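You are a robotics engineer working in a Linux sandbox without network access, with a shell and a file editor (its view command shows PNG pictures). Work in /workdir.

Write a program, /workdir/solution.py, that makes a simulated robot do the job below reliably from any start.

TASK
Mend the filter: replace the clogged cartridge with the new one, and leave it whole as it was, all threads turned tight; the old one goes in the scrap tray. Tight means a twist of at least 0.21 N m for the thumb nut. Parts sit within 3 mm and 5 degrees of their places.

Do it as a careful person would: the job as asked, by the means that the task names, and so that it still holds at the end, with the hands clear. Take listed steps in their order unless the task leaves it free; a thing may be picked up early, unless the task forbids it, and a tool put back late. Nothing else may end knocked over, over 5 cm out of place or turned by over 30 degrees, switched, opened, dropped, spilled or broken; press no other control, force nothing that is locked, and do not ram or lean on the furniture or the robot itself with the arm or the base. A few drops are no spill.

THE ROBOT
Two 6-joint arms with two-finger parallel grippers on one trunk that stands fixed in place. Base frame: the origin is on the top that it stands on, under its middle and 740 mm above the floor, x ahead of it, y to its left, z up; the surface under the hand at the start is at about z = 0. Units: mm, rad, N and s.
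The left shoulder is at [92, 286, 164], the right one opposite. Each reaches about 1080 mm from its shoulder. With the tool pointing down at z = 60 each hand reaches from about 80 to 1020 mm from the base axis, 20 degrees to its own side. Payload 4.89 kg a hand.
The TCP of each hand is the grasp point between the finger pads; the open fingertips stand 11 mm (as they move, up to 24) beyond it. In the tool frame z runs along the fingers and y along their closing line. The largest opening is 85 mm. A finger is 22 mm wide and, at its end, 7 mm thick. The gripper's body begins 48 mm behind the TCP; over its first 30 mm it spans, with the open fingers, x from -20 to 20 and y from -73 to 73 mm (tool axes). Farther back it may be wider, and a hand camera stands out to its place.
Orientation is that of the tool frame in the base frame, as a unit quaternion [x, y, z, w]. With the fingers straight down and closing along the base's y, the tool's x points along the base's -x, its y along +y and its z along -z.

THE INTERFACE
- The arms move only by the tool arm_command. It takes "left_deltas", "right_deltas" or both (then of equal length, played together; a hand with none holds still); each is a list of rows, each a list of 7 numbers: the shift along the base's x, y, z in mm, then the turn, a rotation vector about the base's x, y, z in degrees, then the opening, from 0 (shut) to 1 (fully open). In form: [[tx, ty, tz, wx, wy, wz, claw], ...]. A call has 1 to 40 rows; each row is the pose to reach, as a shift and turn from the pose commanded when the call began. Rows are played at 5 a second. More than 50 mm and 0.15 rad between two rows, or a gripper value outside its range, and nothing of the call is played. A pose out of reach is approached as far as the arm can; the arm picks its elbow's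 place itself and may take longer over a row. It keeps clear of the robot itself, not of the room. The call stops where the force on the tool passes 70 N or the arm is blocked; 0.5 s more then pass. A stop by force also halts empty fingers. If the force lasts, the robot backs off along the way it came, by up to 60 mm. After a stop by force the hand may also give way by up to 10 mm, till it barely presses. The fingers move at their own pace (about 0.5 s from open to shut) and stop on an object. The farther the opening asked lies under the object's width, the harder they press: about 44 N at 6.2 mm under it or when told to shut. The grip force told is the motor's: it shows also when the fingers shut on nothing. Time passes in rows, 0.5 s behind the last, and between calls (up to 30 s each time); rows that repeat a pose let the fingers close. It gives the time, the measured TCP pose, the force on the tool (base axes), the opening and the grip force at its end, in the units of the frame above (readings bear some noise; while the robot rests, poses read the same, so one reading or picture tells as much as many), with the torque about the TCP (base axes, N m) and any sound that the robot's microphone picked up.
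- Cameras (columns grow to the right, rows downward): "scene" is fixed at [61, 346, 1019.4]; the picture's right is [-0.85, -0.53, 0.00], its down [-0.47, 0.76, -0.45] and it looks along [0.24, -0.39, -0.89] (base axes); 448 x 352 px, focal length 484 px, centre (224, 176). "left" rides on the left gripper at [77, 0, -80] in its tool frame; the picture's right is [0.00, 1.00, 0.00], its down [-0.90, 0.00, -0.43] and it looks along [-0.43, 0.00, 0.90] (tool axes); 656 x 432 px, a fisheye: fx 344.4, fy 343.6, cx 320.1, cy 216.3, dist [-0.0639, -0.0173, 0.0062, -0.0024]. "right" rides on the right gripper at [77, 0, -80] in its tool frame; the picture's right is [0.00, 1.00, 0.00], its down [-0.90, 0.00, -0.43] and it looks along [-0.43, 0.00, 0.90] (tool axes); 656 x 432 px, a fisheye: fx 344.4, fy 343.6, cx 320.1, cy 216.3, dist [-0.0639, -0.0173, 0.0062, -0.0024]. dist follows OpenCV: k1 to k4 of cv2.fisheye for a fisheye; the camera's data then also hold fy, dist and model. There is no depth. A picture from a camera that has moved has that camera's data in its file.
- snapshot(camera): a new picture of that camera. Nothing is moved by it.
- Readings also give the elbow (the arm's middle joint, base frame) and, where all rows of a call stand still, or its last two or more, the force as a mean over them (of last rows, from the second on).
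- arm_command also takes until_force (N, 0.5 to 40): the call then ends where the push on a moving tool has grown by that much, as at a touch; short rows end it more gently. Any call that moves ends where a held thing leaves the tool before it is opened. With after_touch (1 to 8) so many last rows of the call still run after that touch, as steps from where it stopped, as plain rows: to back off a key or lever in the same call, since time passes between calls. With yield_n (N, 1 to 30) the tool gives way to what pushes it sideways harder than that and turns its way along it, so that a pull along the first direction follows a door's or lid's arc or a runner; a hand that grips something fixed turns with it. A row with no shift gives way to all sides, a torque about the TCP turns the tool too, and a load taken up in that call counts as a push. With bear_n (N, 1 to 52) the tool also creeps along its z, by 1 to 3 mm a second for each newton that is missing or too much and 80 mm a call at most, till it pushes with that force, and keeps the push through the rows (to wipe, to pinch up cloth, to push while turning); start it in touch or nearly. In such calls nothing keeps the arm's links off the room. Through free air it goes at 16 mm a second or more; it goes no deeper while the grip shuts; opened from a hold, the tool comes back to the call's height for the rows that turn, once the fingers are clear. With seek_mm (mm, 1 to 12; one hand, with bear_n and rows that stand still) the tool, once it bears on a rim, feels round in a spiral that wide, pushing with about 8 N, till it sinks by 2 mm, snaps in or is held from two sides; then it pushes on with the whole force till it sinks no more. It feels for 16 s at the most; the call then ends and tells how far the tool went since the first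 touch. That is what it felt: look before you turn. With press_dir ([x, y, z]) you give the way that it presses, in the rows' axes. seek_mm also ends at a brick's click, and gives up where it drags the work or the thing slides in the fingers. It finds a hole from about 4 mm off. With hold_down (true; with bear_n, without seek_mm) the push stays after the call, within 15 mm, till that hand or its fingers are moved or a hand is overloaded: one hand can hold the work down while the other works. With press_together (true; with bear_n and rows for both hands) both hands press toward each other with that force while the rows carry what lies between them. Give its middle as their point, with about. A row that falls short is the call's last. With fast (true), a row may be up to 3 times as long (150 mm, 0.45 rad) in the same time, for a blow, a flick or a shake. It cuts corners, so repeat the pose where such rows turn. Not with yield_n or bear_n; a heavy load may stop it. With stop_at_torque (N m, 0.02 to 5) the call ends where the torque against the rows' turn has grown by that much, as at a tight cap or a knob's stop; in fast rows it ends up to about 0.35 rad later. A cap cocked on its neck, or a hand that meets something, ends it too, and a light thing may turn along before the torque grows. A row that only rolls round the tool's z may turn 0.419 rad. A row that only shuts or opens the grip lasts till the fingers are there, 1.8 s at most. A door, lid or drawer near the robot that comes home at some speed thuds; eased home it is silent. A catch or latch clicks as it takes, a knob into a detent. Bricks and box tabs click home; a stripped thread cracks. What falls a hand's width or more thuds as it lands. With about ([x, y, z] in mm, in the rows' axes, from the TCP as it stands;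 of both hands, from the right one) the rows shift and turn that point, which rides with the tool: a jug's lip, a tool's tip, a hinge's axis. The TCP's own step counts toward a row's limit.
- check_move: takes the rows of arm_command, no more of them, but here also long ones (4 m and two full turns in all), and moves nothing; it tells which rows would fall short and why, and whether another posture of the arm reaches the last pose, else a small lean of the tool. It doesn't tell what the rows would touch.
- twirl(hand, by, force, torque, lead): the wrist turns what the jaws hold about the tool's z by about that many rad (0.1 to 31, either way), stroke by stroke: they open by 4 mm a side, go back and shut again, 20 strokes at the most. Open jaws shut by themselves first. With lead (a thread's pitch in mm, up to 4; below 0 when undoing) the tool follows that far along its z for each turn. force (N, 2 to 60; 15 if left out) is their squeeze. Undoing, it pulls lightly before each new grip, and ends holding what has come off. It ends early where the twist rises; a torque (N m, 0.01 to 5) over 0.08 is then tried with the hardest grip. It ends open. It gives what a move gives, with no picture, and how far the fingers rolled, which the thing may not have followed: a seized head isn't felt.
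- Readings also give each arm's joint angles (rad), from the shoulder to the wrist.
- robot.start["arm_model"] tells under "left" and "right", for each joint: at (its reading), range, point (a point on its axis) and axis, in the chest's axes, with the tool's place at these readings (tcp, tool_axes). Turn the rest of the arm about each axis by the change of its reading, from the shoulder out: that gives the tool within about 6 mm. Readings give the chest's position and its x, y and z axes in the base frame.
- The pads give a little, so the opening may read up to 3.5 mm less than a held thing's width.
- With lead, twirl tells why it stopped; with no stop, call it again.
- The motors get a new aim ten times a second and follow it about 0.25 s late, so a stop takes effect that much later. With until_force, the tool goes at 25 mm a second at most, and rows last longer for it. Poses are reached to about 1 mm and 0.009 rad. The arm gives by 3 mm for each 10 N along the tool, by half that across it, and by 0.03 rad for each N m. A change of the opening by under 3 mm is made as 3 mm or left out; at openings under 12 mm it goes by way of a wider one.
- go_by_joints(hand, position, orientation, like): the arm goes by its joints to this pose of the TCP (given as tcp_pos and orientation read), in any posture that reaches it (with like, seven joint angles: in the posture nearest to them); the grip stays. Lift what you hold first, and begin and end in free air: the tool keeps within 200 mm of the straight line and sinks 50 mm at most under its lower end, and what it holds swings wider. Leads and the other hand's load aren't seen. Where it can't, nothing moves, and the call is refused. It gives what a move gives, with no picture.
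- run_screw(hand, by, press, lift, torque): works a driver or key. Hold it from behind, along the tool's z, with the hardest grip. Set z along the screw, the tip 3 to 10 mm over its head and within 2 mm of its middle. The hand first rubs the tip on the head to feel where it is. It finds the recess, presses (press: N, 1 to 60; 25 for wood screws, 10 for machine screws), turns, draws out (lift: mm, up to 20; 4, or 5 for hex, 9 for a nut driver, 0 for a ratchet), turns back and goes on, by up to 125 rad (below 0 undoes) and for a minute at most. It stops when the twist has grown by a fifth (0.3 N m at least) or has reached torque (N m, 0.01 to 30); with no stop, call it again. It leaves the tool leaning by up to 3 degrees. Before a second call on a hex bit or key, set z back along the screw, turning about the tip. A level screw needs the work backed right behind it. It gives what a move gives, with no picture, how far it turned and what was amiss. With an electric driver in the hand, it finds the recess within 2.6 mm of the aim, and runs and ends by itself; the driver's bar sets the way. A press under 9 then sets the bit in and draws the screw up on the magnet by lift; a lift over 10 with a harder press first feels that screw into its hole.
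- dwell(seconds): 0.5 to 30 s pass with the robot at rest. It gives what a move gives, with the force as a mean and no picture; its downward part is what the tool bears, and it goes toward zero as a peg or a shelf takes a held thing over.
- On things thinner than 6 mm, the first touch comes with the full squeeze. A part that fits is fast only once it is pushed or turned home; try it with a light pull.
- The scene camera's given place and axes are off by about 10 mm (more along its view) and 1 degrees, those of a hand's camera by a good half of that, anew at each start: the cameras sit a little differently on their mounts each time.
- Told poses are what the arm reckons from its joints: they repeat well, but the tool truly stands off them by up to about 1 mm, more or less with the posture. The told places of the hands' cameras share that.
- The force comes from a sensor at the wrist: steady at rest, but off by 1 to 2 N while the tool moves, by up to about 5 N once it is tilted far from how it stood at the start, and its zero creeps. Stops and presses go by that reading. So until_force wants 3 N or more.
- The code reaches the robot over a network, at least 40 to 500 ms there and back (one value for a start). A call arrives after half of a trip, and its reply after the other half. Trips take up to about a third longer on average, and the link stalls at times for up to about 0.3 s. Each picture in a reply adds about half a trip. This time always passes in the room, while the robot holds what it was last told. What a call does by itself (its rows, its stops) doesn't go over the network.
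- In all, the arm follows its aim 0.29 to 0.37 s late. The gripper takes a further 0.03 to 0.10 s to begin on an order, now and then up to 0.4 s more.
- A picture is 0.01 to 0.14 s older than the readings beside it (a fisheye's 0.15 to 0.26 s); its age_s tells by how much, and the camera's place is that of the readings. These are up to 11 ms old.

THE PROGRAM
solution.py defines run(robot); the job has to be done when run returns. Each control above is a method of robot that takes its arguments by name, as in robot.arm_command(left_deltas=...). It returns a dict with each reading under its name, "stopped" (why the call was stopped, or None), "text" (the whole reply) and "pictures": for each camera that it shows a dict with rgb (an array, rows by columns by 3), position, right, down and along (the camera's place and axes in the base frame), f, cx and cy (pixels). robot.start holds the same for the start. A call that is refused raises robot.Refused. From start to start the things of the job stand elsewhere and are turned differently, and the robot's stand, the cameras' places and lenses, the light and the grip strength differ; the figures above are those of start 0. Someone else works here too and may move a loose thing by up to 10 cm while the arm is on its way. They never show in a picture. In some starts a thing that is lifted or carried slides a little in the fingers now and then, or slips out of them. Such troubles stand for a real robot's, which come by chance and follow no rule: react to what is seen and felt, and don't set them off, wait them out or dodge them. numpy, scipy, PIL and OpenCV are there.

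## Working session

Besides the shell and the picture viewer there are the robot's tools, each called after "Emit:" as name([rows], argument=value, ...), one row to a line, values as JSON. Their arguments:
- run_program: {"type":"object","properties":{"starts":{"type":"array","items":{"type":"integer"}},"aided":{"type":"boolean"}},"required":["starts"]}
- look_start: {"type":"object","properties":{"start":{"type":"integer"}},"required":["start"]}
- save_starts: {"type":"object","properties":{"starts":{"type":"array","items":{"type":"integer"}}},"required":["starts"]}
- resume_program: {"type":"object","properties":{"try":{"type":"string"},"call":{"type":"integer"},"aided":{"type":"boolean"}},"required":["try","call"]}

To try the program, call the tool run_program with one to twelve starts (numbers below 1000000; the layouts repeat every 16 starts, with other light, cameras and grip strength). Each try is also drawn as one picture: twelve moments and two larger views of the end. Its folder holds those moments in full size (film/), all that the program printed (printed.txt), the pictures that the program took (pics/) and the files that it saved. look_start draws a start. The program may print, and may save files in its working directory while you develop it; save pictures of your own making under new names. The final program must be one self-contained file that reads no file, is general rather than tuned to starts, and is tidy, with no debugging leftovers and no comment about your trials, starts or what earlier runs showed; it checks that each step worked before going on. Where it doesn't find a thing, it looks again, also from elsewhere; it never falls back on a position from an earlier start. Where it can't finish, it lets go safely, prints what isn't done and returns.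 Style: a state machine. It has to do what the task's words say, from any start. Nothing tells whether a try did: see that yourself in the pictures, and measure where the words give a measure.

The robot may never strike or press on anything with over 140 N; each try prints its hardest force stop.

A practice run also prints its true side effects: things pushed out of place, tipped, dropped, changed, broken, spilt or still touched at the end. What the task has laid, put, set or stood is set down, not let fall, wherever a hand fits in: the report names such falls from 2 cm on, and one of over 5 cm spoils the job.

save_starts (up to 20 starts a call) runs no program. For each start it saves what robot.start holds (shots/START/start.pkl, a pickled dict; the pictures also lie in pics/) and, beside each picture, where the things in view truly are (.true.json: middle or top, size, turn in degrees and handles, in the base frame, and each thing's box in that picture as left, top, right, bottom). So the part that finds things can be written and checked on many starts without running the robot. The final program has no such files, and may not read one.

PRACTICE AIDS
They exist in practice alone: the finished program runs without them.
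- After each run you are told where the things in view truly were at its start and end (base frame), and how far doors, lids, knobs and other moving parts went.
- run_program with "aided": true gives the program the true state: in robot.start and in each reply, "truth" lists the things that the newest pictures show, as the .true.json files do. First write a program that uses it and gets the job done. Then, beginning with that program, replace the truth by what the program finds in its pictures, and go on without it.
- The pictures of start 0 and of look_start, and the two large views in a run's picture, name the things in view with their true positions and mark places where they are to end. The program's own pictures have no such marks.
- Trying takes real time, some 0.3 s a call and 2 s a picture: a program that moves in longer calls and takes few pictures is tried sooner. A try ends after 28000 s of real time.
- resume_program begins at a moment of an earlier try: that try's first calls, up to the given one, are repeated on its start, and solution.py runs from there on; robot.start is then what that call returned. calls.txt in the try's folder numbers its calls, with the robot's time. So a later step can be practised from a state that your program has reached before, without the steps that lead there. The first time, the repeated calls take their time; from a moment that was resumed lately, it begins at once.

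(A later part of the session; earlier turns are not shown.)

```bash
cd /workdir && cat src/d_table.py src/e_hand.py
```

```text
# ---------------------------------------------------------------------------- room on the table

class Table:
    """A map of how high things stand. What hasn't been seen to be empty counts as tall."""
    CELL = 4.0
    TALL = 270.0
    X, Y = np.arange(-40, 760, CELL), np.arange(-480, 640, CELL)

    def __init__(self):
        self.cells = np.stack(np.meshgrid(self.X, self.Y, [0.0], indexing="ij"), -1)[:, :, 0]
        self.ground = np.full(self.cells.shape[:2], self.TALL, np.float32)
        self.beyond = np.zeros(self.ground.shape, bool)

    def index(self, points):
        i = np.round((points[..., :2] - self.cells[0, 0, :2]) / self.CELL).astype(int)
        return tuple(np.moveaxis(np.clip(i, 0, np.subtract(self.ground.shape, 1)), -1, 0))

    def carve(self, view):
        """The space in front of bare wood is empty."""
        wood = cv2.erode(view.wood(), np.ones((3, 3), np.uint8)).astype(np.float32)
        for z in np.arange(0, self.TALL, 15):
            high = self.ground > z
            empty = sample(wood, view.project(self.cells[high] + z * UP)) > 0.99
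            self.ground[high] = np.where(empty, z, self.ground[high])

    def find_edges(self):
        """Past the table's far edge and its left one nothing stands, and nothing can be put."""
        for axis in (0, 1):
            reach = self.cells[..., axis]
            self.beyond |= reach > np.percentile((reach * (self.ground == 0)).max(axis), 70) - 16
        self.ground[self.beyond] = 1

    def grown(self, heights, margin):
        size = 2 * int(round(margin / self.CELL)) + 1
        return cv2.dilate(heights, cv2.getStructuringElement(cv2.MORPH_ELLIPSE, (size, size)))

    def distance_to(self, cells):
        return self.CELL * cv2.distanceTransform((~cells).astype(np.uint8), cv2.DIST_L2, 5)

    def stamp(self, points):
        heights = np.zeros_like(self.ground)
        np.maximum.at(heights, self.index(points), points[:, 2])
        return cv2.morphologyEx(heights, cv2.MORPH_CLOSE, np.ones((3, 3), np.uint8))

    def explain(self, points):
        """Take a known thing and its blind spots out of the ground map."""
        self.ground[self.grown(self.stamp(points), 20) > 0] = 0

    def block(self, points):
        """Keep off a spot where something unknown may stand."""
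        self.ground = np.maximum(self.ground, self.stamp(points + 30 * UP))

    def fence(self, centre, radius):
        self.ground[apart(self.cells, centre) < radius] = self.TALL

    def heights(self, points):
        return np.maximum(self.ground, self.stamp(points))


# ---------------------------------------------------------------------------- moving

class Trouble(Exception):
    """Something didn't go as it should."""


@dataclass(frozen=True)
class Pose:
    """The TCP's place, the hand's turn about the vertical and about its closing line, and its opening."""
    place: np.ndarray
    yaw: float = 0.0
    pitch: float = 0.0
    gap: float = 85.0

    @property
    def axes(self):
        return spin(z=self.yaw) @ spin(y=-self.pitch) @ np.diag([-1.0, 1.0, -1.0])

    @property
    def wrist(self):
        return self.place - 242 * self.axes[:, 2]

    def but(self, **changes):
        return replace(self, **changes)

    def raised(self, by):
        return self.but(place=self.place + by * UP)

    def at(self, z):
        return self.raised(z - self.place[2])

    def way_to(self, end, step, turn):
        shift, yaw, pitch = end.place - self.place, end.yaw - self.yaw, end.pitch - self.pitch
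        count = int(np.ceil(max(1, np.linalg.norm(shift) / step, np.hypot(yaw, pitch) / turn)))
        return [Pose(self.place + s * shift, self.yaw + s * yaw, self.pitch + s * pitch, end.gap)
                for s in np.arange(1, count + 1) / count]


class Hand:
    """One arm, moved by absolute poses."""
    ROLL = 165.0            # how far the wrist may roll each way
    QUICK_ROLL = 22.0       # a row that only rolls

    def __init__(self, robot, side):
        self.robot, self.side, self.reply = robot, side, robot.start
        model = robot.start["arm_model"][side]
        self.base = np.add(robot.start["chest position"], model["point"][0])
        self.aside = np.subtract(model["tcp"], model["point"][0]) @ model["axis"][1]
        self.aim = Pose(self.tcp)
        self.adrift = np.zeros(3, bool)
        self.adopt()

    def read(self, name):
        return np.array(self.reply[f"{self.side}_{name}"], float)

    @property
    def tcp(self):
        return self.read("tcp_pos")

    @property
    def axes(self):
        return Rotation.from_quat(self.read("orientation")).as_matrix()

    def swing(self, place):
        """The arm's heading with the hand at a place: there the wrist is in the middle of its roll."""
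        x, y, _ = place - self.base
        return np.degrees(np.arctan2(y, x) - np.arcsin(np.clip(self.aside / np.hypot(x, y), -1, 1)))

    def unwound(self, pose):
        middle = self.swing(pose.place)
        return pose.but(yaw=middle + wrap(pose.yaw - middle))

    def at_ease(self, pose):
        """Whether the wrist is clear of the arm's base and of the ends of its roll."""
        return apart(pose.wrist, self.base) > 220 and abs(pose.yaw - self.swing(pose.place)) < 150

    def adopt(self):
        """Take the measured pose for the commanded one, as the robot does after a stop."""
        self.aim_axes = self.axes
        yaw = heading(self.axes)
        ahead, _, up = spin(z=-yaw) @ self.axes[:, 2]
        self.aim = self.unwound(Pose(self.tcp, yaw, np.degrees(np.arctan2(ahead, -up)), self.aim.gap))

    def way(self, poses, step, turn):
        return [pose for a, b in zip([self.aim, *poses], poses) for pose in a.way_to(b, step, turn)]

    def rows(self, way):
        turns = Rotation.from_matrix([pose.axes @ self.aim_axes.T for pose in way]).as_rotvec(degrees=True)
        for before, turn in zip(turns, turns[1:]):      # go on past half a turn, not back
            if np.linalg.norm(turn - before) > 180:
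                turn -= 360 * unit(turn)
        rows = [[*(pose.place - self.aim.place), *turn, pose.gap / 85] for pose, turn in zip(way, turns)]
        return {f"{self.side}_deltas": np.array(rows).tolist()}

    def reaches(self, *poses):
        return "fall short" not in self.robot.check_move(**self.rows(self.way(poses, 100, 30)))["text"]

    def move(self, *poses, step=40.0, turn=7.5, rest=0, **guard):
        """Pass through the poses; true if the guard (a force or a torque) ended the move."""
        way = self.way(poses, step, turn) + [poses[-1]] * rest
        for first in range(0, len(way), 40):
            part = way[first:first + 40]
            self.reply = self.robot.arm_command(**self.rows(part), **guard)
            self.aim, self.aim_axes = part[-1], part[-1].axes
            stop = self.reply["stopped"] or ("out of reach" if "out of reach" in self.reply["text"] else "")
            if "until_force" in guard and "asked" in stop:
                self.aim, self.adrift[2] = self.aim.at(self.tcp[2]), True
                return True
            if stop:
                self.adopt()
                if "asked" in stop:
                    return True
                self.adrift[:] = True
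                raise Trouble(stop)
        return False

    def feel_down(self, z):
        """Come straight down, slowly; true at a touch."""
        return self.move(self.aim.at(z), step=8, rest=1, until_force=7)

    def rise(self, z):
        """Go straight up, gently at first, and make good in free air what a stop has left unknown."""
        gentle = self.aim.way_to(self.aim.at(min(z, self.aim.place[2] + 30)), 10, 1)
        self.move(*gentle, self.aim.at(z), step=25, rest=1)
        self.aim = self.aim.but(place=np.where(self.adrift, self.tcp, self.aim.place))
        self.adrift[:] = False

    def set_gap(self, gap):
        self.move(self.aim.but(gap=gap), rest=2)

    def seek(self):
        """Feel round for the hole that a held thing has just missed."""
        self.reply = self.robot.arm_command(**self.rows([self.aim] * 3), bear_n=8, seek_mm=4)
        self.adopt()
        self.adrift[:] = True

    def grips(self, hold):
        return self.aim.gap == 0 and abs(self.read("opening") - hold.width) < 4

    def twists(self, poses):
        """The torque about the vertical, read as each of the poses is reached."""
        for pose in poses:
            self.move(pose)
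            yield self.read("moment")[2]
```

```bash
cd /workdir && cat src/f_plan.py
```

```text
# ---------------------------------------------------------------------------- planning

@dataclass(frozen=True)
class Hold:
    """How a thing sits in the fingers."""
    angle: float            # the hand's yaw less the thing's turn
    pitch: float            # the hand's pitch when the thing rests
    offset: np.ndarray      # the thing's foot in the tool's frame
    width: float
    gap: float

    @classmethod
    def plain(cls, kind, angle, lean=0.0):
        """The usual hold, or one that leans from it. A fallen thing is taken so that a quarter turn can right it."""
        pitch = lean + (0 if not kind.tip else 30 if angle else -60)
        pads = (kind.grip - kind.pads) * UP
        if kind.tip:        # the fingers' corners have to clear the table before and after that turn
            pads = np.maximum(pads, [16 + kind.shape.cloud[:, 0].min(), 0, 18]).clip(0)
        else:
            pads[2] += np.abs(spin(y=pitch)[2]) @ [11, 0, 12] - 12
        return cls(angle, pitch, kind.pads * UP - pads @ Pose(UP, angle, pitch).axes, kind.width, kind.gap)

    @property
    def axes(self):
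        """The tool's axes in the thing's frame."""
        return Pose(UP, self.angle, self.pitch).axes

    def pose(self, place, turn):
        pose = Pose(place, turn + self.angle, self.pitch, self.gap)
        return pose.but(place=place - pose.axes @ self.offset)


@dataclass(eq=False)
class Thing:
    name: str
    upright: Kind
    seat: np.ndarray = None         # its place in the filter
    place: np.ndarray = None        # where it was last seen or put
    turn: float = 45.0
    tip: float = 0.0
    hold: Hold = None
    barred: tuple = ()              # the hand's poses that have failed where it is now
    in_the_way: bool = False

    @property
    def kind(self):
        return tipped(self.upright, self.tip)

    def cloud(self):
        return self.place + self.kind.shape.cloud @ spin(z=self.turn).T

    def footprint(self, place, turn):
        return place + (self.kind.shape.cloud * [1, 1, 0]) @ spin(z=turn).T

    def cloud_in_hand(self):
        return self.hold.offset + self.kind.shape.cloud @ self.hold.axes

    def grasp_pose(self):
        return self.hold.pose(self.place, self.turn)

    def allows(self, pose):
        return all(abs(wrap(pose.yaw - bad.yaw)) + 3 * abs(pose.pitch - bad.pitch) > 50 for bad in self.barred)

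    def move_to(self, place, turn):
        if self.place is not None and np.linalg.norm(place - self.place) > 10:
            self.barred, self.in_the_way = (), False
        self.place, self.turn = place, turn

    def note(self, seen):
        self.tip, period = seen.kind.tip, seen.kind.period
        self.move_to(seen.place, self.turn + (period and wrap(heading(seen.axes) - self.turn, period)))

    def righted(self):
        """The held thing once the hand has turned it up to its next rest, or as far towards that as it can."""
        rest = max(tip for tip in (0, *self.upright.rests) if tip < self.tip)
        after, hold = replace(self, tip=max(rest, self.tip - 95)), self.hold
        turned = replace(hold, pitch=hold.pitch + (self.tip - after.tip) * (-1 if hold.angle else 1))
        shift = self.kind.shape.origin @ hold.axes - after.kind.shape.origin @ turned.axes
        return replace(after, hold=replace(turned, offset=hold.offset + shift))


@cache
def underside(gap):
    """The fingers, their knuckles, the gripper's body and its camera, seen from below in the tool's frame."""
    half, tip = gap / 2, fingertip(gap)
    plates = [((-11, 11), (half, half + 12), tip), ((-18, 18), (half, half + 28), tip - 36),
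              ((-20, 20), (0, 73), -48), ((40, 105), (0, 28), -65)]
    side = np.vstack([lattice(x, y, (z, z), step=6) for x, y, z in plates])
    return np.vstack([side, side * [1, -1, 1], *(circle(43, z, 40) for z in range(-78, -200, -20))])


class Planner:
    """Chooses poses that keep the hand and its load clear of the given obstacles and of all else on the table."""

    def __init__(self, hand, table, obstacles, load):
        self.hand, self.table, self.load = hand, table, load
        self.heights = table.heights(obstacles)
        last_resort = np.minimum(self.heights, STUD_TOP + 6) * (self.heights > 34)     # low things can be felt for
        self.layers = [table.grown(last_resort, 4), *(table.grown(self.heights, margin) for margin in (4, 8, 16))]

    def body(self, pose):
        """The underside of the hand, of the wrist's three housings and of the forearm's end."""
        ahead, side, _ = spin(z=self.hand.swing(pose.wrist)).T
        middle = pose.wrist + 100 * unit(np.cross(side, pose.axes[:, 2]))
        forearm = [middle + 127 * side + along * (UP - ahead) for along in (0, 50, 100, 150)]
        arm = np.vstack([at + circle(50, -52, 24) for at in (pose.wrist, middle, *forearm)])
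        arm = arm[(arm[:, 0] > 170) | (arm[:, 2] < STUD_TOP)]       # the robot keeps clear of itself
        return np.vstack([pose.place + underside(pose.gap) @ pose.axes.T, arm])

    def room(self, pose):
        """How many of the margins the pose keeps."""
        points = self.body(pose)
        index = self.table.index(points)
        return sum((layer[index] < points[:, 2]).all() for layer in self.layers)

    def route(self, end):
        """The way over everything to above a pose: straight up, across with the hand upright, and into its lean."""
        start = self.hand.aim
        route = [start, start.but(pitch=0), end.but(pitch=0), end]
        height = 0.0
        for pose in (p.at(0) for a, b in zip(route, route[1:]) for p in (a, *a.way_to(b, 16, 10))):
            points = np.vstack([*(self.body(pose.but(gap=gap)) for gap in (0, 85)), pose.place + self.load @ pose.axes.T])
            under = np.maximum(self.layers[-1][self.table.index(points)], STUD_TOP)
            height = max(height, (under + 15 - points[:, 2]).max())
        start_height, end_height = (max(height, pose.place[2]) for pose in (start, end))
        return [pose.at(z) for pose, z in zip(route, (start_height, start_height, end_height, end_height))]

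    def in_reach(self, pose):
        return self.hand.reaches(*self.route(pose), pose)

    def best(self, thing, place, options):
        """Of (drawback, hold, turn) options at a place, the hold and turn that serve best and are in reach."""
        rated = []
        for drawback, hold, turn in options:
            pose = self.hand.unwound(hold.pose(place, turn))
            room = self.hand.at_ease(pose) and self.room(pose)
            if room:
                rated.append(((room == 1, drawback, -room), pose, hold, turn))
        rated.sort(key=lambda entry: entry[0])
        return next(((hold, turn) for _, pose, hold, turn in rated[:30] if self.in_reach(pose)), None)

    @staticmethod
    def turns(kind, turn):
        """The turns that are as good as the given one, the nearest first."""
        step = 15 if kind.round else 360 if kind.tip else kind.period
        return [turn + wrap(more) for more in sorted(range(0, 360, step), key=lambda more: abs(wrap(more)))]

    def grasp(self, thing):
        """A hold for the thing where it rests, and the thing's turn to go with it."""
        kind = thing.kind
        angles = (180, 0) if kind.tip else (0,) if kind.round else (-90,)
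        holds = [(abs(lean), Hold.plain(kind, angle, lean)) for angle in angles
                 for lean in (0, -10, 10, -20, 20, -35, 35, *((-50, 60) if kind.tip else ()))]
        return self.best(thing, thing.place, [
            (lean, hold, turn) for turn in self.turns(kind, thing.turn) for lean, hold in holds
            if -72 < hold.pitch < 45 and thing.allows(hold.pose(thing.place, turn))])

    def landing(self, thing, place, turn):
        """The place and turn at which the held thing can be put down there."""
        option = self.best(thing, place, [(0, thing.hold, turn) for turn in self.turns(thing.kind, turn)])
        return option and (place, option[1])

    def parking(self, thing, near):
        """A roomy place and turn on the table, well within reach, with little to fall on along the way from near."""
        table, kind = self.table, thing.kind
        if not -72 < thing.hold.pitch < 45:
            return None
        holds = thing.hold, Hold.plain(kind, thing.hold.angle)
        free, open_air = (table.distance_to(table.beyond | (self.heights > z)) for z in (0, STUD_TOP))
        spots = table.cells[free > 30][::5]
        spots = spots[abs(apart(spots, self.hand.base) - 530) < 200]
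        way = near + (spots - near)[:, None] * np.linspace(0, 1, 40)[:, None]
        cost = apart(spots, near) * (0.08 + 0.2 * (free[table.index(way)] < 25).mean(1))
        cost -= 0.3 * np.minimum(open_air[table.index(spots)], 160)
        foot = np.unique(np.round(kind.shape.cloud / 6) * [6, 6, 0], axis=0)
        turns = np.arange(-180, 180, 15.0)
        clear = np.array([free[table.index(spots[:, None] + foot @ spin(z=turn).T)].min(1) for turn in turns])
        roll = abs(wrap(turns + thing.hold.angle - self.hand.swing(near)))[:, None]
        merit = np.where((clear > 12) & (roll < 100), 1.5 * np.minimum(clear, 60) - cost - 0.02 * roll, -np.inf)
        for t, k in zip(*np.unravel_index(np.argsort(-merit, axis=None)[:20000], merit.shape)):
            if np.isinf(merit[t, k]):
                continue
            poses = [self.hand.unwound(hold.pose(spots[k], turns[t])) for hold in holds]
            if all(self.room(pose) == len(self.layers) for pose in poses):
                if all(map(self.in_reach, poses[:2 if kind.tip else 1])):
                    return spots[k], turns[t]
                merit[np.ix_(abs(wrap(turns - turns[t])) < 50, apart(spots, spots[k]) < 60)] = -np.inf
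        return None
```

```bash
cd /workdir && cat src/g_job.py
```

```text
# ---------------------------------------------------------------------------- the job

class Goal(Enum):
    TABLE = "set aside"
    TRAY = "put in the scrap tray"
    SEAT = "fitted"
    TIGHT = "turned tight"


class State(Enum):
    SURVEY = auto()
    GAUGE = auto()
    TAKE_STOCK = auto()
    LOCATE = auto()
    SEARCH = auto()
    MAKE_ROOM = auto()
    GRIP = auto()
    UNSCREW = auto()
    CARRY = auto()
    PUT_DOWN = auto()
    SCREW = auto()
    TIGHTEN = auto()
    NEXT_STEP = auto()
    INSPECT = auto()
    RECOVER = auto()
    GIVE_UP = auto()
    DONE = auto()


LOOKOUTS = [np.array([x, y, 380.0]) for x, y in ((380, 300), (270, 160), (230, -40), (370, -130))]
STOWED = Pose(np.array([420.0, -480.0, 420.0]))
HOVER = 70.0                # the height over a grasp from which a thing is measured
THREAD = 6.5                # a nut's travel on its stud
STROKE_LEAD = 2 * Hand.ROLL / 360       # the thread's pitch is 1 mm
NUT_LOOSE = 37.0            # the opening that clears a nut between strokes
TIGHT = 0.35                # N m; 0.21 is asked, the rest covers the sensor's noise
MOST_TROUBLES, MOST_STATES = 6, 70      # in one step


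class Job:
    """The state machine. Each state is the method of its name, and returns the next state."""

    def __init__(self, robot):
        self.refused = robot.Refused
        self.hand, self.idle_hand = Hand(robot, "left"), Hand(robot, "right")
        self.snapshot = lambda: robot.snapshot(camera="left")["pictures"]["left"]
        self.camera = Camera(robot.start["pictures"]["left"], self.hand.tcp, self.hand.axes)
        self.table = Table()
        self.filter, self.frame, self.views = None, np.zeros((0, 3)), []

        nuts = [Thing(f"{name} thumb nut", NUT, np.array([0, side * STUD_Y, 185]))
                for name, side in (("left", 1), ("right", -1))]
        shell = [Thing("yoke", YOKE, 173 * UP), Thing("bell", BELL, 24 * UP),
                 Thing("screen", SCREEN, 24 * UP), Thing("end cap", CAP, 104 * UP)]
        self.old, self.new = Thing("clogged cartridge", CLOGGED, 24 * UP), Thing("new cartridge", NEW, 24 * UP)
        self.tray = Thing("scrap tray", TRAY)
        self.parts = [*nuts, *shell, self.old]
        self.things = [*self.parts, self.new, self.tray]
        self.steps = [(thing, Goal.TABLE) for thing in nuts + shell]
        self.steps += [(self.old, Goal.TRAY), (self.new, Goal.SEAT)]
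        self.steps += [(thing, Goal.SEAT) for thing in reversed(nuts + shell)]
        self.steps += [(nuts[k], Goal.TIGHT) for k in (1, 0, 1)] + [(self.old, Goal.TRAY)]

        self.started = False        # all things have been found
        self.holding = False        # the step's thing hangs in the fingers
        self.regrip = False         # it has to be set aside and taken anew
        self.landing = None         # place and turn of the descent to come
        self.lookouts = None        # what is left of the current search
        self.troubles, self.states = [], 0

    def run(self):
        state = State.SURVEY
        while state is not State.DONE:
            self.states += 1
            try:
                state = getattr(self, state.name.lower())()
            except (Trouble, self.refused) as trouble:
                self.troubles.append(str(trouble))
                state = State.RECOVER
            if state is not State.DONE and (len(self.troubles) > MOST_TROUBLES or self.states > MOST_STATES):
                state = State.GIVE_UP

    # ---- helpers

    @property
    def thing(self):
        return self.steps[0][0]

    @property
    def goal(self):
        return self.steps[0][1]

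    def others(self, thing):
        return [other for other in self.things if other is not thing and other.place is not None]

    def planner(self):
        obstacles = np.vstack([self.frame, *(other.cloud() for other in self.others(self.thing))])
        return Planner(self.hand, self.table, obstacles, self.load())

    def load(self):
        return self.thing.cloud_in_hand()[::7] if self.holding else np.zeros((0, 3))

    def lift_clear(self, towards=None):
        """Rise to the height at which the hand can cross to a pose, and tell the rest of the way."""
        top, *rest = self.planner().route(towards or self.hand.aim)
        if top.place[2] > self.hand.aim.place[2] + 1:
            self.hand.rise(top.place[2])
        return rest

    def cross(self, pose):
        """Go over everything to above a pose."""
        self.hand.move(*(p.but(gap=0 if self.holding else pose.gap) for p in self.lift_clear(pose)), rest=1)
        self.check_grip()

    def go(self, pose):
        """Bring the empty hand to a pose, from above."""
        hand = self.hand
        if apart(pose.place, hand.aim.place) > 6 or abs(pose.yaw - hand.aim.yaw) + abs(pose.pitch - hand.aim.pitch) > 5:
            self.cross(pose)
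        elif pose.place[2] > hand.aim.place[2] + 1:
            hand.rise(pose.place[2])
        level = pose.at(hand.aim.place[2])
        if apart(level.place, hand.aim.place) + abs(level.yaw - hand.aim.yaw) + abs(level.gap - hand.aim.gap) > 0.1:
            hand.move(level, rest=1)
        if pose.place[2] < hand.aim.place[2] - 1 and hand.feel_down(pose.place[2]):
            self.thing.barred += (pose,)
            raise Trouble(f"the hand met something on its way to the {self.thing.name}")

    def check_grip(self):
        if self.holding and not self.hand.grips(self.thing.hold):
            raise Trouble(f"the {self.thing.name} has left the fingers")

    def look(self):
        return View(self.camera, self.snapshot(), self.hand.tcp, float(self.hand.read("opening")))

    def look_from(self, pose):
        self.cross(pose)
        return self.past_load(self.look())

    def past_load(self, view):
        if self.holding:
            view.paint(view.open, view.tcp + self.load() @ view.axes.T, 0.0, rim=6)
        return view

    def spot(self, thing, views):
        """Note where the pictures agree on showing a thing: on the table, standing or fallen, or in the filter."""
        upright, at_large = thing.upright, self.started and thing is not self.tray
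        seen = [s for view in views for tip in (0, *(upright.rests if at_large else ()))
                for s in sightings(view, tipped(upright, tip), view.tcp * [1, 1, 0], 330)]
        if at_large:
            heights = self.planner().heights
            seen = [s for s in seen if self.could_be(s, heights)]
            seen += [s for view in views for s in sightings(view, upright, thing.seat, 70 if upright is NUT else 30)]
            twins = [other.place for other in self.others(thing) if other.upright is upright]
            seen = [s for s in seen if all(np.linalg.norm(s.place - place) > 20 for place in twins)]

        def votes(one):
            credit = 1.0 if self.table.ground[self.table.index(one.place)] < 170 else 0.3
            near = [s for s in seen if s.kind is one.kind and apart(s.place, one.place) < 12] if len(views) > 1 else []
            return credit * sum(s.quality * s.tinted * max(s.evidence, 1) for s in (one, *near))

        if seen:
            thing.note(max(seen, key=votes))
        return bool(seen)

    def could_be(self, seen, heights):
        """Whether nothing else is known to be where a thing seems to be; the tray can pass for a fallen grey part."""
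        taken = heights[self.table.index(seen.place + seen.kind.shape.cloud @ seen.axes.T)] > 10
        mirage = seen.kind.tip and seen.kind.tint == TRAY.tint and self.in_tray(seen.place, -25)
        return taken.mean() < 0.45 and not mirage

    def hunt(self, thing):
        """Look for a thing from one place after another: round the hand first, then over the whole table."""
        hand = self.hand
        if self.lookouts is None:
            here = hand.aim.at(320).place
            poses = [(here, turn) for turn in (0, 120, -120)] + [(p, 0) for p in here + circle(130, 0, 4)]
            poses += [(p, turn) for turn in (0, -100) for p in LOOKOUTS]
            self.lookouts = (Pose(place, hand.swing(place) + turn) for place, turn in poses)
        for pose in (pose for pose in self.lookouts if self.planner().in_reach(pose)):
            view = self.look_from(pose)
            self.table.carve(view)
            if self.spot(thing, [view]):
                return
        raise Trouble(f"the {thing.name} is nowhere to be seen")

    def on_stud(self, thing):
        return thing.kind is NUT and apart(thing.place, thing.seat) < 3 and thing.place[2] > thing.seat[2] - 4

    def in_tray(self, place, rim):
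        x, y, z = (place - self.tray.place) @ spin(z=self.tray.turn)
        return abs(x) < 63 - rim and abs(y) < 53 - rim and z < 8

    def arrived(self, view, seen):
        """Whether the step's thing is seen to stand where the step wants it."""
        thing, place = self.thing, seen.place
        if lean(seen.axes) > 5 or thing.in_the_way:
            return False
        if self.goal is Goal.TRAY:
            view.paint(view.open, thing.cloud(), 0.0, rim=3)
            return self.in_tray(place, 24) and view.bare(place + circle(34, 0, 40)) < 0.5
        if thing.tip:
            return False
        if self.goal is Goal.TABLE:
            return place[2] < 3 and not self.in_tray(place, 0)
        square = thing.kind.round or abs(wrap(thing.turn - heading(self.filter.axes), 180)) < 4
        return square and apart(place, thing.seat) < 3 and abs(place[2] - thing.seat[2]) < 3

    def gauge_hold(self, view):
        """Measure how the held thing has slid or tipped in the fingers; false if it can't be made out."""
        thing, hold, axes = self.thing, self.thing.hold, self.hand.aim.axes
        level = spin(z=self.hand.aim.yaw)
        own = level @ spin(z=-hold.angle)
        slack = np.array([0.5, 3, 5, 2, 0, 0.5] if hold.angle % 180 else [3, 0.5, 5, 0, 2, 0])
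        foot, reaches = view.tcp + axes @ hold.offset, (14, 10, 8, 6, 4, 3, 2, 2)
        seen = fit([view], thing.kind, foot, own, slack, reaches=reaches)
        ahead, _, up = seen.axes[:, 2] @ level
        tip = np.degrees(np.arctan2(ahead, up))
        if abs(tip) < 3.5:
            seen, tip = fit([view], thing.kind, foot, own, slack * [1, 1, 1, 0, 0, 0], reaches=reaches), 0.0
        if seen.quality < 0.28:
            return False
        slid = (seen.place - foot) @ axes
        slid[abs(slid) < (2.5, np.inf, 1.2)] = 0        # no more than the measure's own error
        thing.hold = replace(hold, pitch=self.hand.aim.pitch + tip, offset=hold.offset + slid)
        return True

    def foot(self):
        return self.hand.tcp + self.hand.aim.axes @ self.thing.hold.offset

    def let_go(self):
        self.hand.set_gap(self.thing.hold.gap if self.thing.hold else 85)
        self.holding = self.regrip = False

    def wind_back(self, z, yaw):
        """Let go of the nut on its stud, and roll the wrist to where the next stroke begins."""
        hand = self.hand
        loose = Pose(self.thing.seat, hand.aim.yaw, gap=NUT_LOOSE).at(z)
        hand.move(hand.aim.but(gap=NUT_LOOSE), loose, loose.but(yaw=yaw), turn=hand.QUICK_ROLL, rest=2)

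    def pinch(self):
        self.hand.set_gap(0)
        if not self.hand.grips(self.thing.hold):
            raise Trouble(f"the {self.thing.name} isn't between the fingers")

    # ---- states

    def survey(self):
        """Stow the other arm, look over the table and find the filter."""
        self.idle_hand.move(STOWED)
        yaw = (0, -50, 50)[len(self.troubles) % 3]
        self.views = [self.look_from(Pose(place, yaw)) for place in LOOKOUTS]
        seen = [spot_filter(view, view.tcp * [1, 1, 0], 330) for view in self.views]
        self.filter = max(filter(None, seen), key=lambda s: s.quality, default=None)
        if not self.filter:
            raise Trouble("the filter is nowhere to be seen")
        return State.GAUGE

    def gauge(self):
        """Look at the filter from four sides: that gives its pose and the error of the camera's mount."""
        hand, near = self.hand, []
        over = Pose(self.filter.place).at(270)
        self.cross(over)
        hand.move(over)
        for turn in (-135, -45, 45, 135):
            hand.move(over.but(yaw=hand.swing(over.place) + turn), turn=hand.QUICK_ROLL, rest=1)
            near.append(self.look())
        whole = gauge_filter([view for view in self.views if view.shows(self.filter.place + 185 * UP)], near, self.filter)
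        if not whole:
            self.camera.mount = np.zeros(6)
            raise Trouble("the filter can't be made out from close by")
        self.filter, self.camera.mount = whole, whole.mount
        self.frame = whole.place + FRAME.cloud @ whole.axes.T
        for thing in (*self.parts, self.new):
            thing.seat = whole.place + whole.axes @ thing.seat
        for thing in self.parts:
            thing.move_to(thing.seat, thing.turn if thing.kind.round else heading(whole.axes))
        self.views += near
        for view in self.views:
            self.table.carve(view)
        self.table.find_edges()
        self.table.explain(self.frame)
        return State.TAKE_STOCK

    def take_stock(self):
        """Find the new cartridge and the tray before anything is taken apart."""
        for thing in (self.new, self.tray):
            self.lookouts = None
            if not self.spot(thing, self.views):
                self.hunt(thing)
            self.table.explain(thing.cloud())
        self.table.fence(self.idle_hand.base, 235)
        self.started, self.lookouts, self.troubles = True, None, []
        return State.LOCATE

    def locate(self):
        """Measure the step's thing from just above, and choose what to do with it."""
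        thing = self.thing
        grasp = self.planner().grasp(thing)
        if not grasp:
            return State.MAKE_ROOM
        thing.hold, thing.turn = grasp
        before = thing.place, thing.turn
        self.go(self.hand.unwound(thing.grasp_pose()).raised(HOVER))
        view = self.look()
        seen = measure(view, thing.kind, thing.place, thing.turn)
        if not seen:
            thing.barred += (self.hand.aim,)
            return State.SEARCH
        thing.note(seen)
        if apart(thing.place, before[0]) > 6 or abs(thing.turn - before[1]) > 5:
            return State.LOCATE
        self.lookouts = None
        if self.goal in (Goal.SEAT, Goal.TIGHT) and self.on_stud(thing):
            down = thing.place[2] < thing.seat[2] + 2.5
            return State.TIGHTEN if down and self.goal is Goal.TIGHT else State.SCREW
        return State.NEXT_STEP if self.arrived(view, seen) else State.GRIP

    def search(self):
        self.hunt(self.thing)
        return State.LOCATE

    def make_room(self):
        """No hold is to be had: first set aside what stands next to the thing, else look at it afresh."""
        thing = self.thing
        loose = [other for other in self.others(thing) if other.place[2] < 10 and other is not self.tray
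                 and not other.in_the_way and apart(other.cloud(), thing.place).min() < 80]
        thing.barred = ()
        if not loose:
            return State.SEARCH
        nearest = min(loose, key=lambda other: apart(other.cloud(), thing.place).min())
        nearest.in_the_way = True
        self.steps.insert(0, (nearest, Goal.TABLE))
        return State.LOCATE

    def grip(self):
        """Come down round the thing, see that it is still there, and shut the fingers."""
        thing, hand = self.thing, self.hand
        if self.on_stud(thing):
            thing.place = thing.seat * [1, 1, 0] + thing.place[2] * UP
        self.go(hand.unwound(thing.grasp_pose()))
        seen = fit([self.look()], thing.kind, thing.place, spin(z=thing.turn), (4, 4, 0, 0, 0, 0))
        if seen.quality < 0.28 or apart(seen.place, thing.place) > 3.5:
            thing.barred += (hand.aim,)
            return State.LOCATE
        if self.on_stud(thing):
            return State.UNSCREW
        self.pinch()
        self.holding = True
        return State.CARRY

    def unscrew(self):
        """Turn the nut up its stud, stroke by stroke, till a light pull finds it free."""
        nut, hand = self.thing, self.hand
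        middle, z = hand.swing(nut.seat), hand.aim.place[2]
        for _ in range(10):
            self.wind_back(z, middle - hand.ROLL)
            unloaded = hand.read("contact_force")[2]
            self.pinch()
            z = min(z + STROKE_LEAD, nut.seat[2] + THREAD + NUT.grip + 0.5)
            turned = hand.aim.at(z + 0.5).but(yaw=middle + hand.ROLL)
            hand.move(turned, turned.at(z + 2.5), turn=hand.QUICK_ROLL, rest=2)
            if hand.read("contact_force")[2] - unloaded > -2.7:
                self.holding = True
                self.check_grip()
                return State.CARRY
        raise Trouble(f"the {nut.name} doesn't come off")

    def carry(self):
        """Take the held thing to above its goal, and see that both are as expected."""
        thing, goal, planner, landing = self.thing, self.goal, self.planner(), None
        self.lift_clear()
        self.check_grip()
        if thing.tip and not self.regrip:
            goal, righted = Goal.TABLE, thing.righted()
            landing = planner.parking(righted, thing.seat)
            if landing:
                thing.tip, thing.hold, self.regrip = righted.tip, righted.hold, True
        elif goal is Goal.TRAY and not self.regrip:
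            landing = planner.landing(thing, self.tray.place + 4 * UP, thing.turn)
        elif goal is not Goal.TABLE and not self.regrip:
            start = thing.seat + (THREAD * UP if thing.kind is NUT else 0)
            landing = planner.landing(thing, start, thing.turn if thing.kind.round else heading(self.filter.axes))
        if not landing:
            goal, landing = Goal.TABLE, planner.parking(thing, thing.seat)
        if not landing:
            raise Trouble(f"there is no room to put the {thing.name}")
        self.landing = place, turn = landing
        self.cross(self.hand.unwound(thing.hold.pose(place, turn)))
        view = self.look()
        if not self.gauge_hold(view) and goal is not Goal.TABLE:
            self.regrip = True
            return State.CARRY
        self.past_load(view)
        if goal is Goal.TABLE:
            if view.bare(thing.footprint(place, turn)) < 0.8:
                self.table.block(thing.footprint(place, turn))
                return State.CARRY
        elif goal is Goal.TRAY:
            seen = fit([view], TRAY, self.tray.place, spin(z=self.tray.turn), (6, 6, 0, 0, 0, 3))
            if seen.quality < 0.2 or seen.tinted < 0.4:
                self.hunt(self.tray)
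                return State.CARRY
            self.tray.note(seen)
            self.landing = self.tray.place + 4 * UP, turn
        return State.PUT_DOWN

    def put_down(self):
        """Lower the thing till it touches, and let go only if it has come all the way down."""
        thing, hand, (place, turn) = self.thing, self.hand, self.landing
        pose = hand.unwound(thing.hold.pose(place, turn)).but(gap=0)
        hand.move(pose.at(hand.aim.place[2]))
        fitting = place[2] > 10
        for last_try in (False, True):
            touched = hand.feel_down(pose.place[2] - (8 if fitting else 20))
            self.check_grip()
            gauged = self.gauge_hold(self.look())
            short = self.foot()[2] - place[2]
            if fitting and thing.kind is NUT and short < -4:
                thing.tip = 180.0                       # only upside down does it slide over the thread
                break
            if touched and (short < (3 if fitting else 6) or not (gauged or fitting)):
                thing.move_to(place, turn)
                thing.tip *= thing.tip > 45             # from less it settles on its foot
                self.let_go()
                return State.LOCATE
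            if last_try or not (fitting and touched):
                break
            hand.seek()
        if fitting:
            self.regrip = True
        else:
            self.table.block(thing.footprint(place, turn))
        return State.CARRY

    def screw(self):
        """Run the nut down its stud till the twist rises."""
        nut, hand = self.thing, self.hand
        middle, lowest = hand.swing(nut.seat), nut.seat[2] + NUT.grip
        z = max(nut.place[2] + NUT.grip, lowest)
        self.go(Pose(nut.seat, hand.aim.yaw, gap=NUT.gap).at(z))
        for _ in range(12):
            self.wind_back(z, middle + hand.ROLL)
            self.pinch()
            z = max(z - STROKE_LEAD, lowest)
            if hand.move(hand.aim.at(max(z - 1, lowest)).but(yaw=middle - hand.ROLL), turn=10, stop_at_torque=0.12):
                break
        else:
            return State.UNSCREW
        if z > lowest + 2.5:
            return State.UNSCREW
        self.let_go()
        nut.place = nut.seat
        return State.LOCATE if self.goal is Goal.TIGHT else State.NEXT_STEP

    def tighten(self):
        """Turn the nut on in small steps till the wrist reads the twist."""
        nut, hand = self.thing, self.hand
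        z = nut.seat[2] + NUT.grip
        self.go(Pose(nut.seat, hand.aim.yaw, gap=NUT.gap).at(z))
        self.wind_back(z, hand.swing(nut.seat) + 90)
        unloaded = np.mean(list(hand.twists([hand.aim] * 4)))
        self.pinch()
        latest = deque([0.0] * 3, maxlen=3)
        for twist in hand.twists(hand.aim.way_to(hand.aim.but(yaw=hand.aim.yaw - 150), 1, 3)):
            latest.append(twist - unloaded)
            if np.mean(latest) > TIGHT:
                break
        self.let_go()
        return State.NEXT_STEP if np.mean(latest) > TIGHT else State.SCREW

    def next_step(self):
        self.lift_clear()
        if len(self.steps) == 1:
            return State.INSPECT
        self.steps.pop(0)
        self.troubles, self.states = [], 0
        return State.LOCATE

    def inspect(self):
        """See the filter whole, and leave the hand well above it."""
        over = Pose(self.filter.place).at(300)
        whole = fit([self.look_from(over)], FILTER, self.filter.place, self.filter.axes, (3, 3, 0, 0, 0, 3))
        self.hand.rise(400)
        good = whole.sure and apart(whole.place, self.filter.place) < 3
        print("The filter is mended." if good else "All steps are done, but the filter doesn't look whole.")
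        return State.DONE

    def recover(self):
        """After a trouble: carry on with what is still held, else let go, draw back and look again."""
        self.lookouts = None
        if self.holding and self.hand.grips(self.thing.hold):
            return State.CARRY
        lost = self.holding
        self.let_go()
        self.lift_clear()
        if not self.started:
            return State.TAKE_STOCK if len(self.frame) else State.SURVEY
        return State.SEARCH if lost else State.LOCATE

    def give_up(self):
        """Set down what is held, draw back, and tell what is left."""
        for wind_up in (self.set_down, self.let_go, self.lift_clear):
            try:
                wind_up()
            except (Trouble, self.refused) as trouble:
                print(f"While drawing back: {trouble}.")
        stuck = f"no headway with the {self.thing.name}"
        print(f"Stopped: {stuck if self.states > MOST_STATES else self.troubles[-1]}.")
        for left in dict.fromkeys(f"Not done: the {thing.name} isn't {goal.value}." for thing, goal in self.steps):
            print(left)
        return State.DONE

    def set_down(self):
        if self.holding:
            self.lift_clear()
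            landing = self.planner().parking(self.thing, self.thing.seat)
            if landing:
                self.cross(self.hand.unwound(self.thing.hold.pose(*landing)))
            self.hand.feel_down(fingertip(0))


def run(robot):
    Job(robot).run()
```

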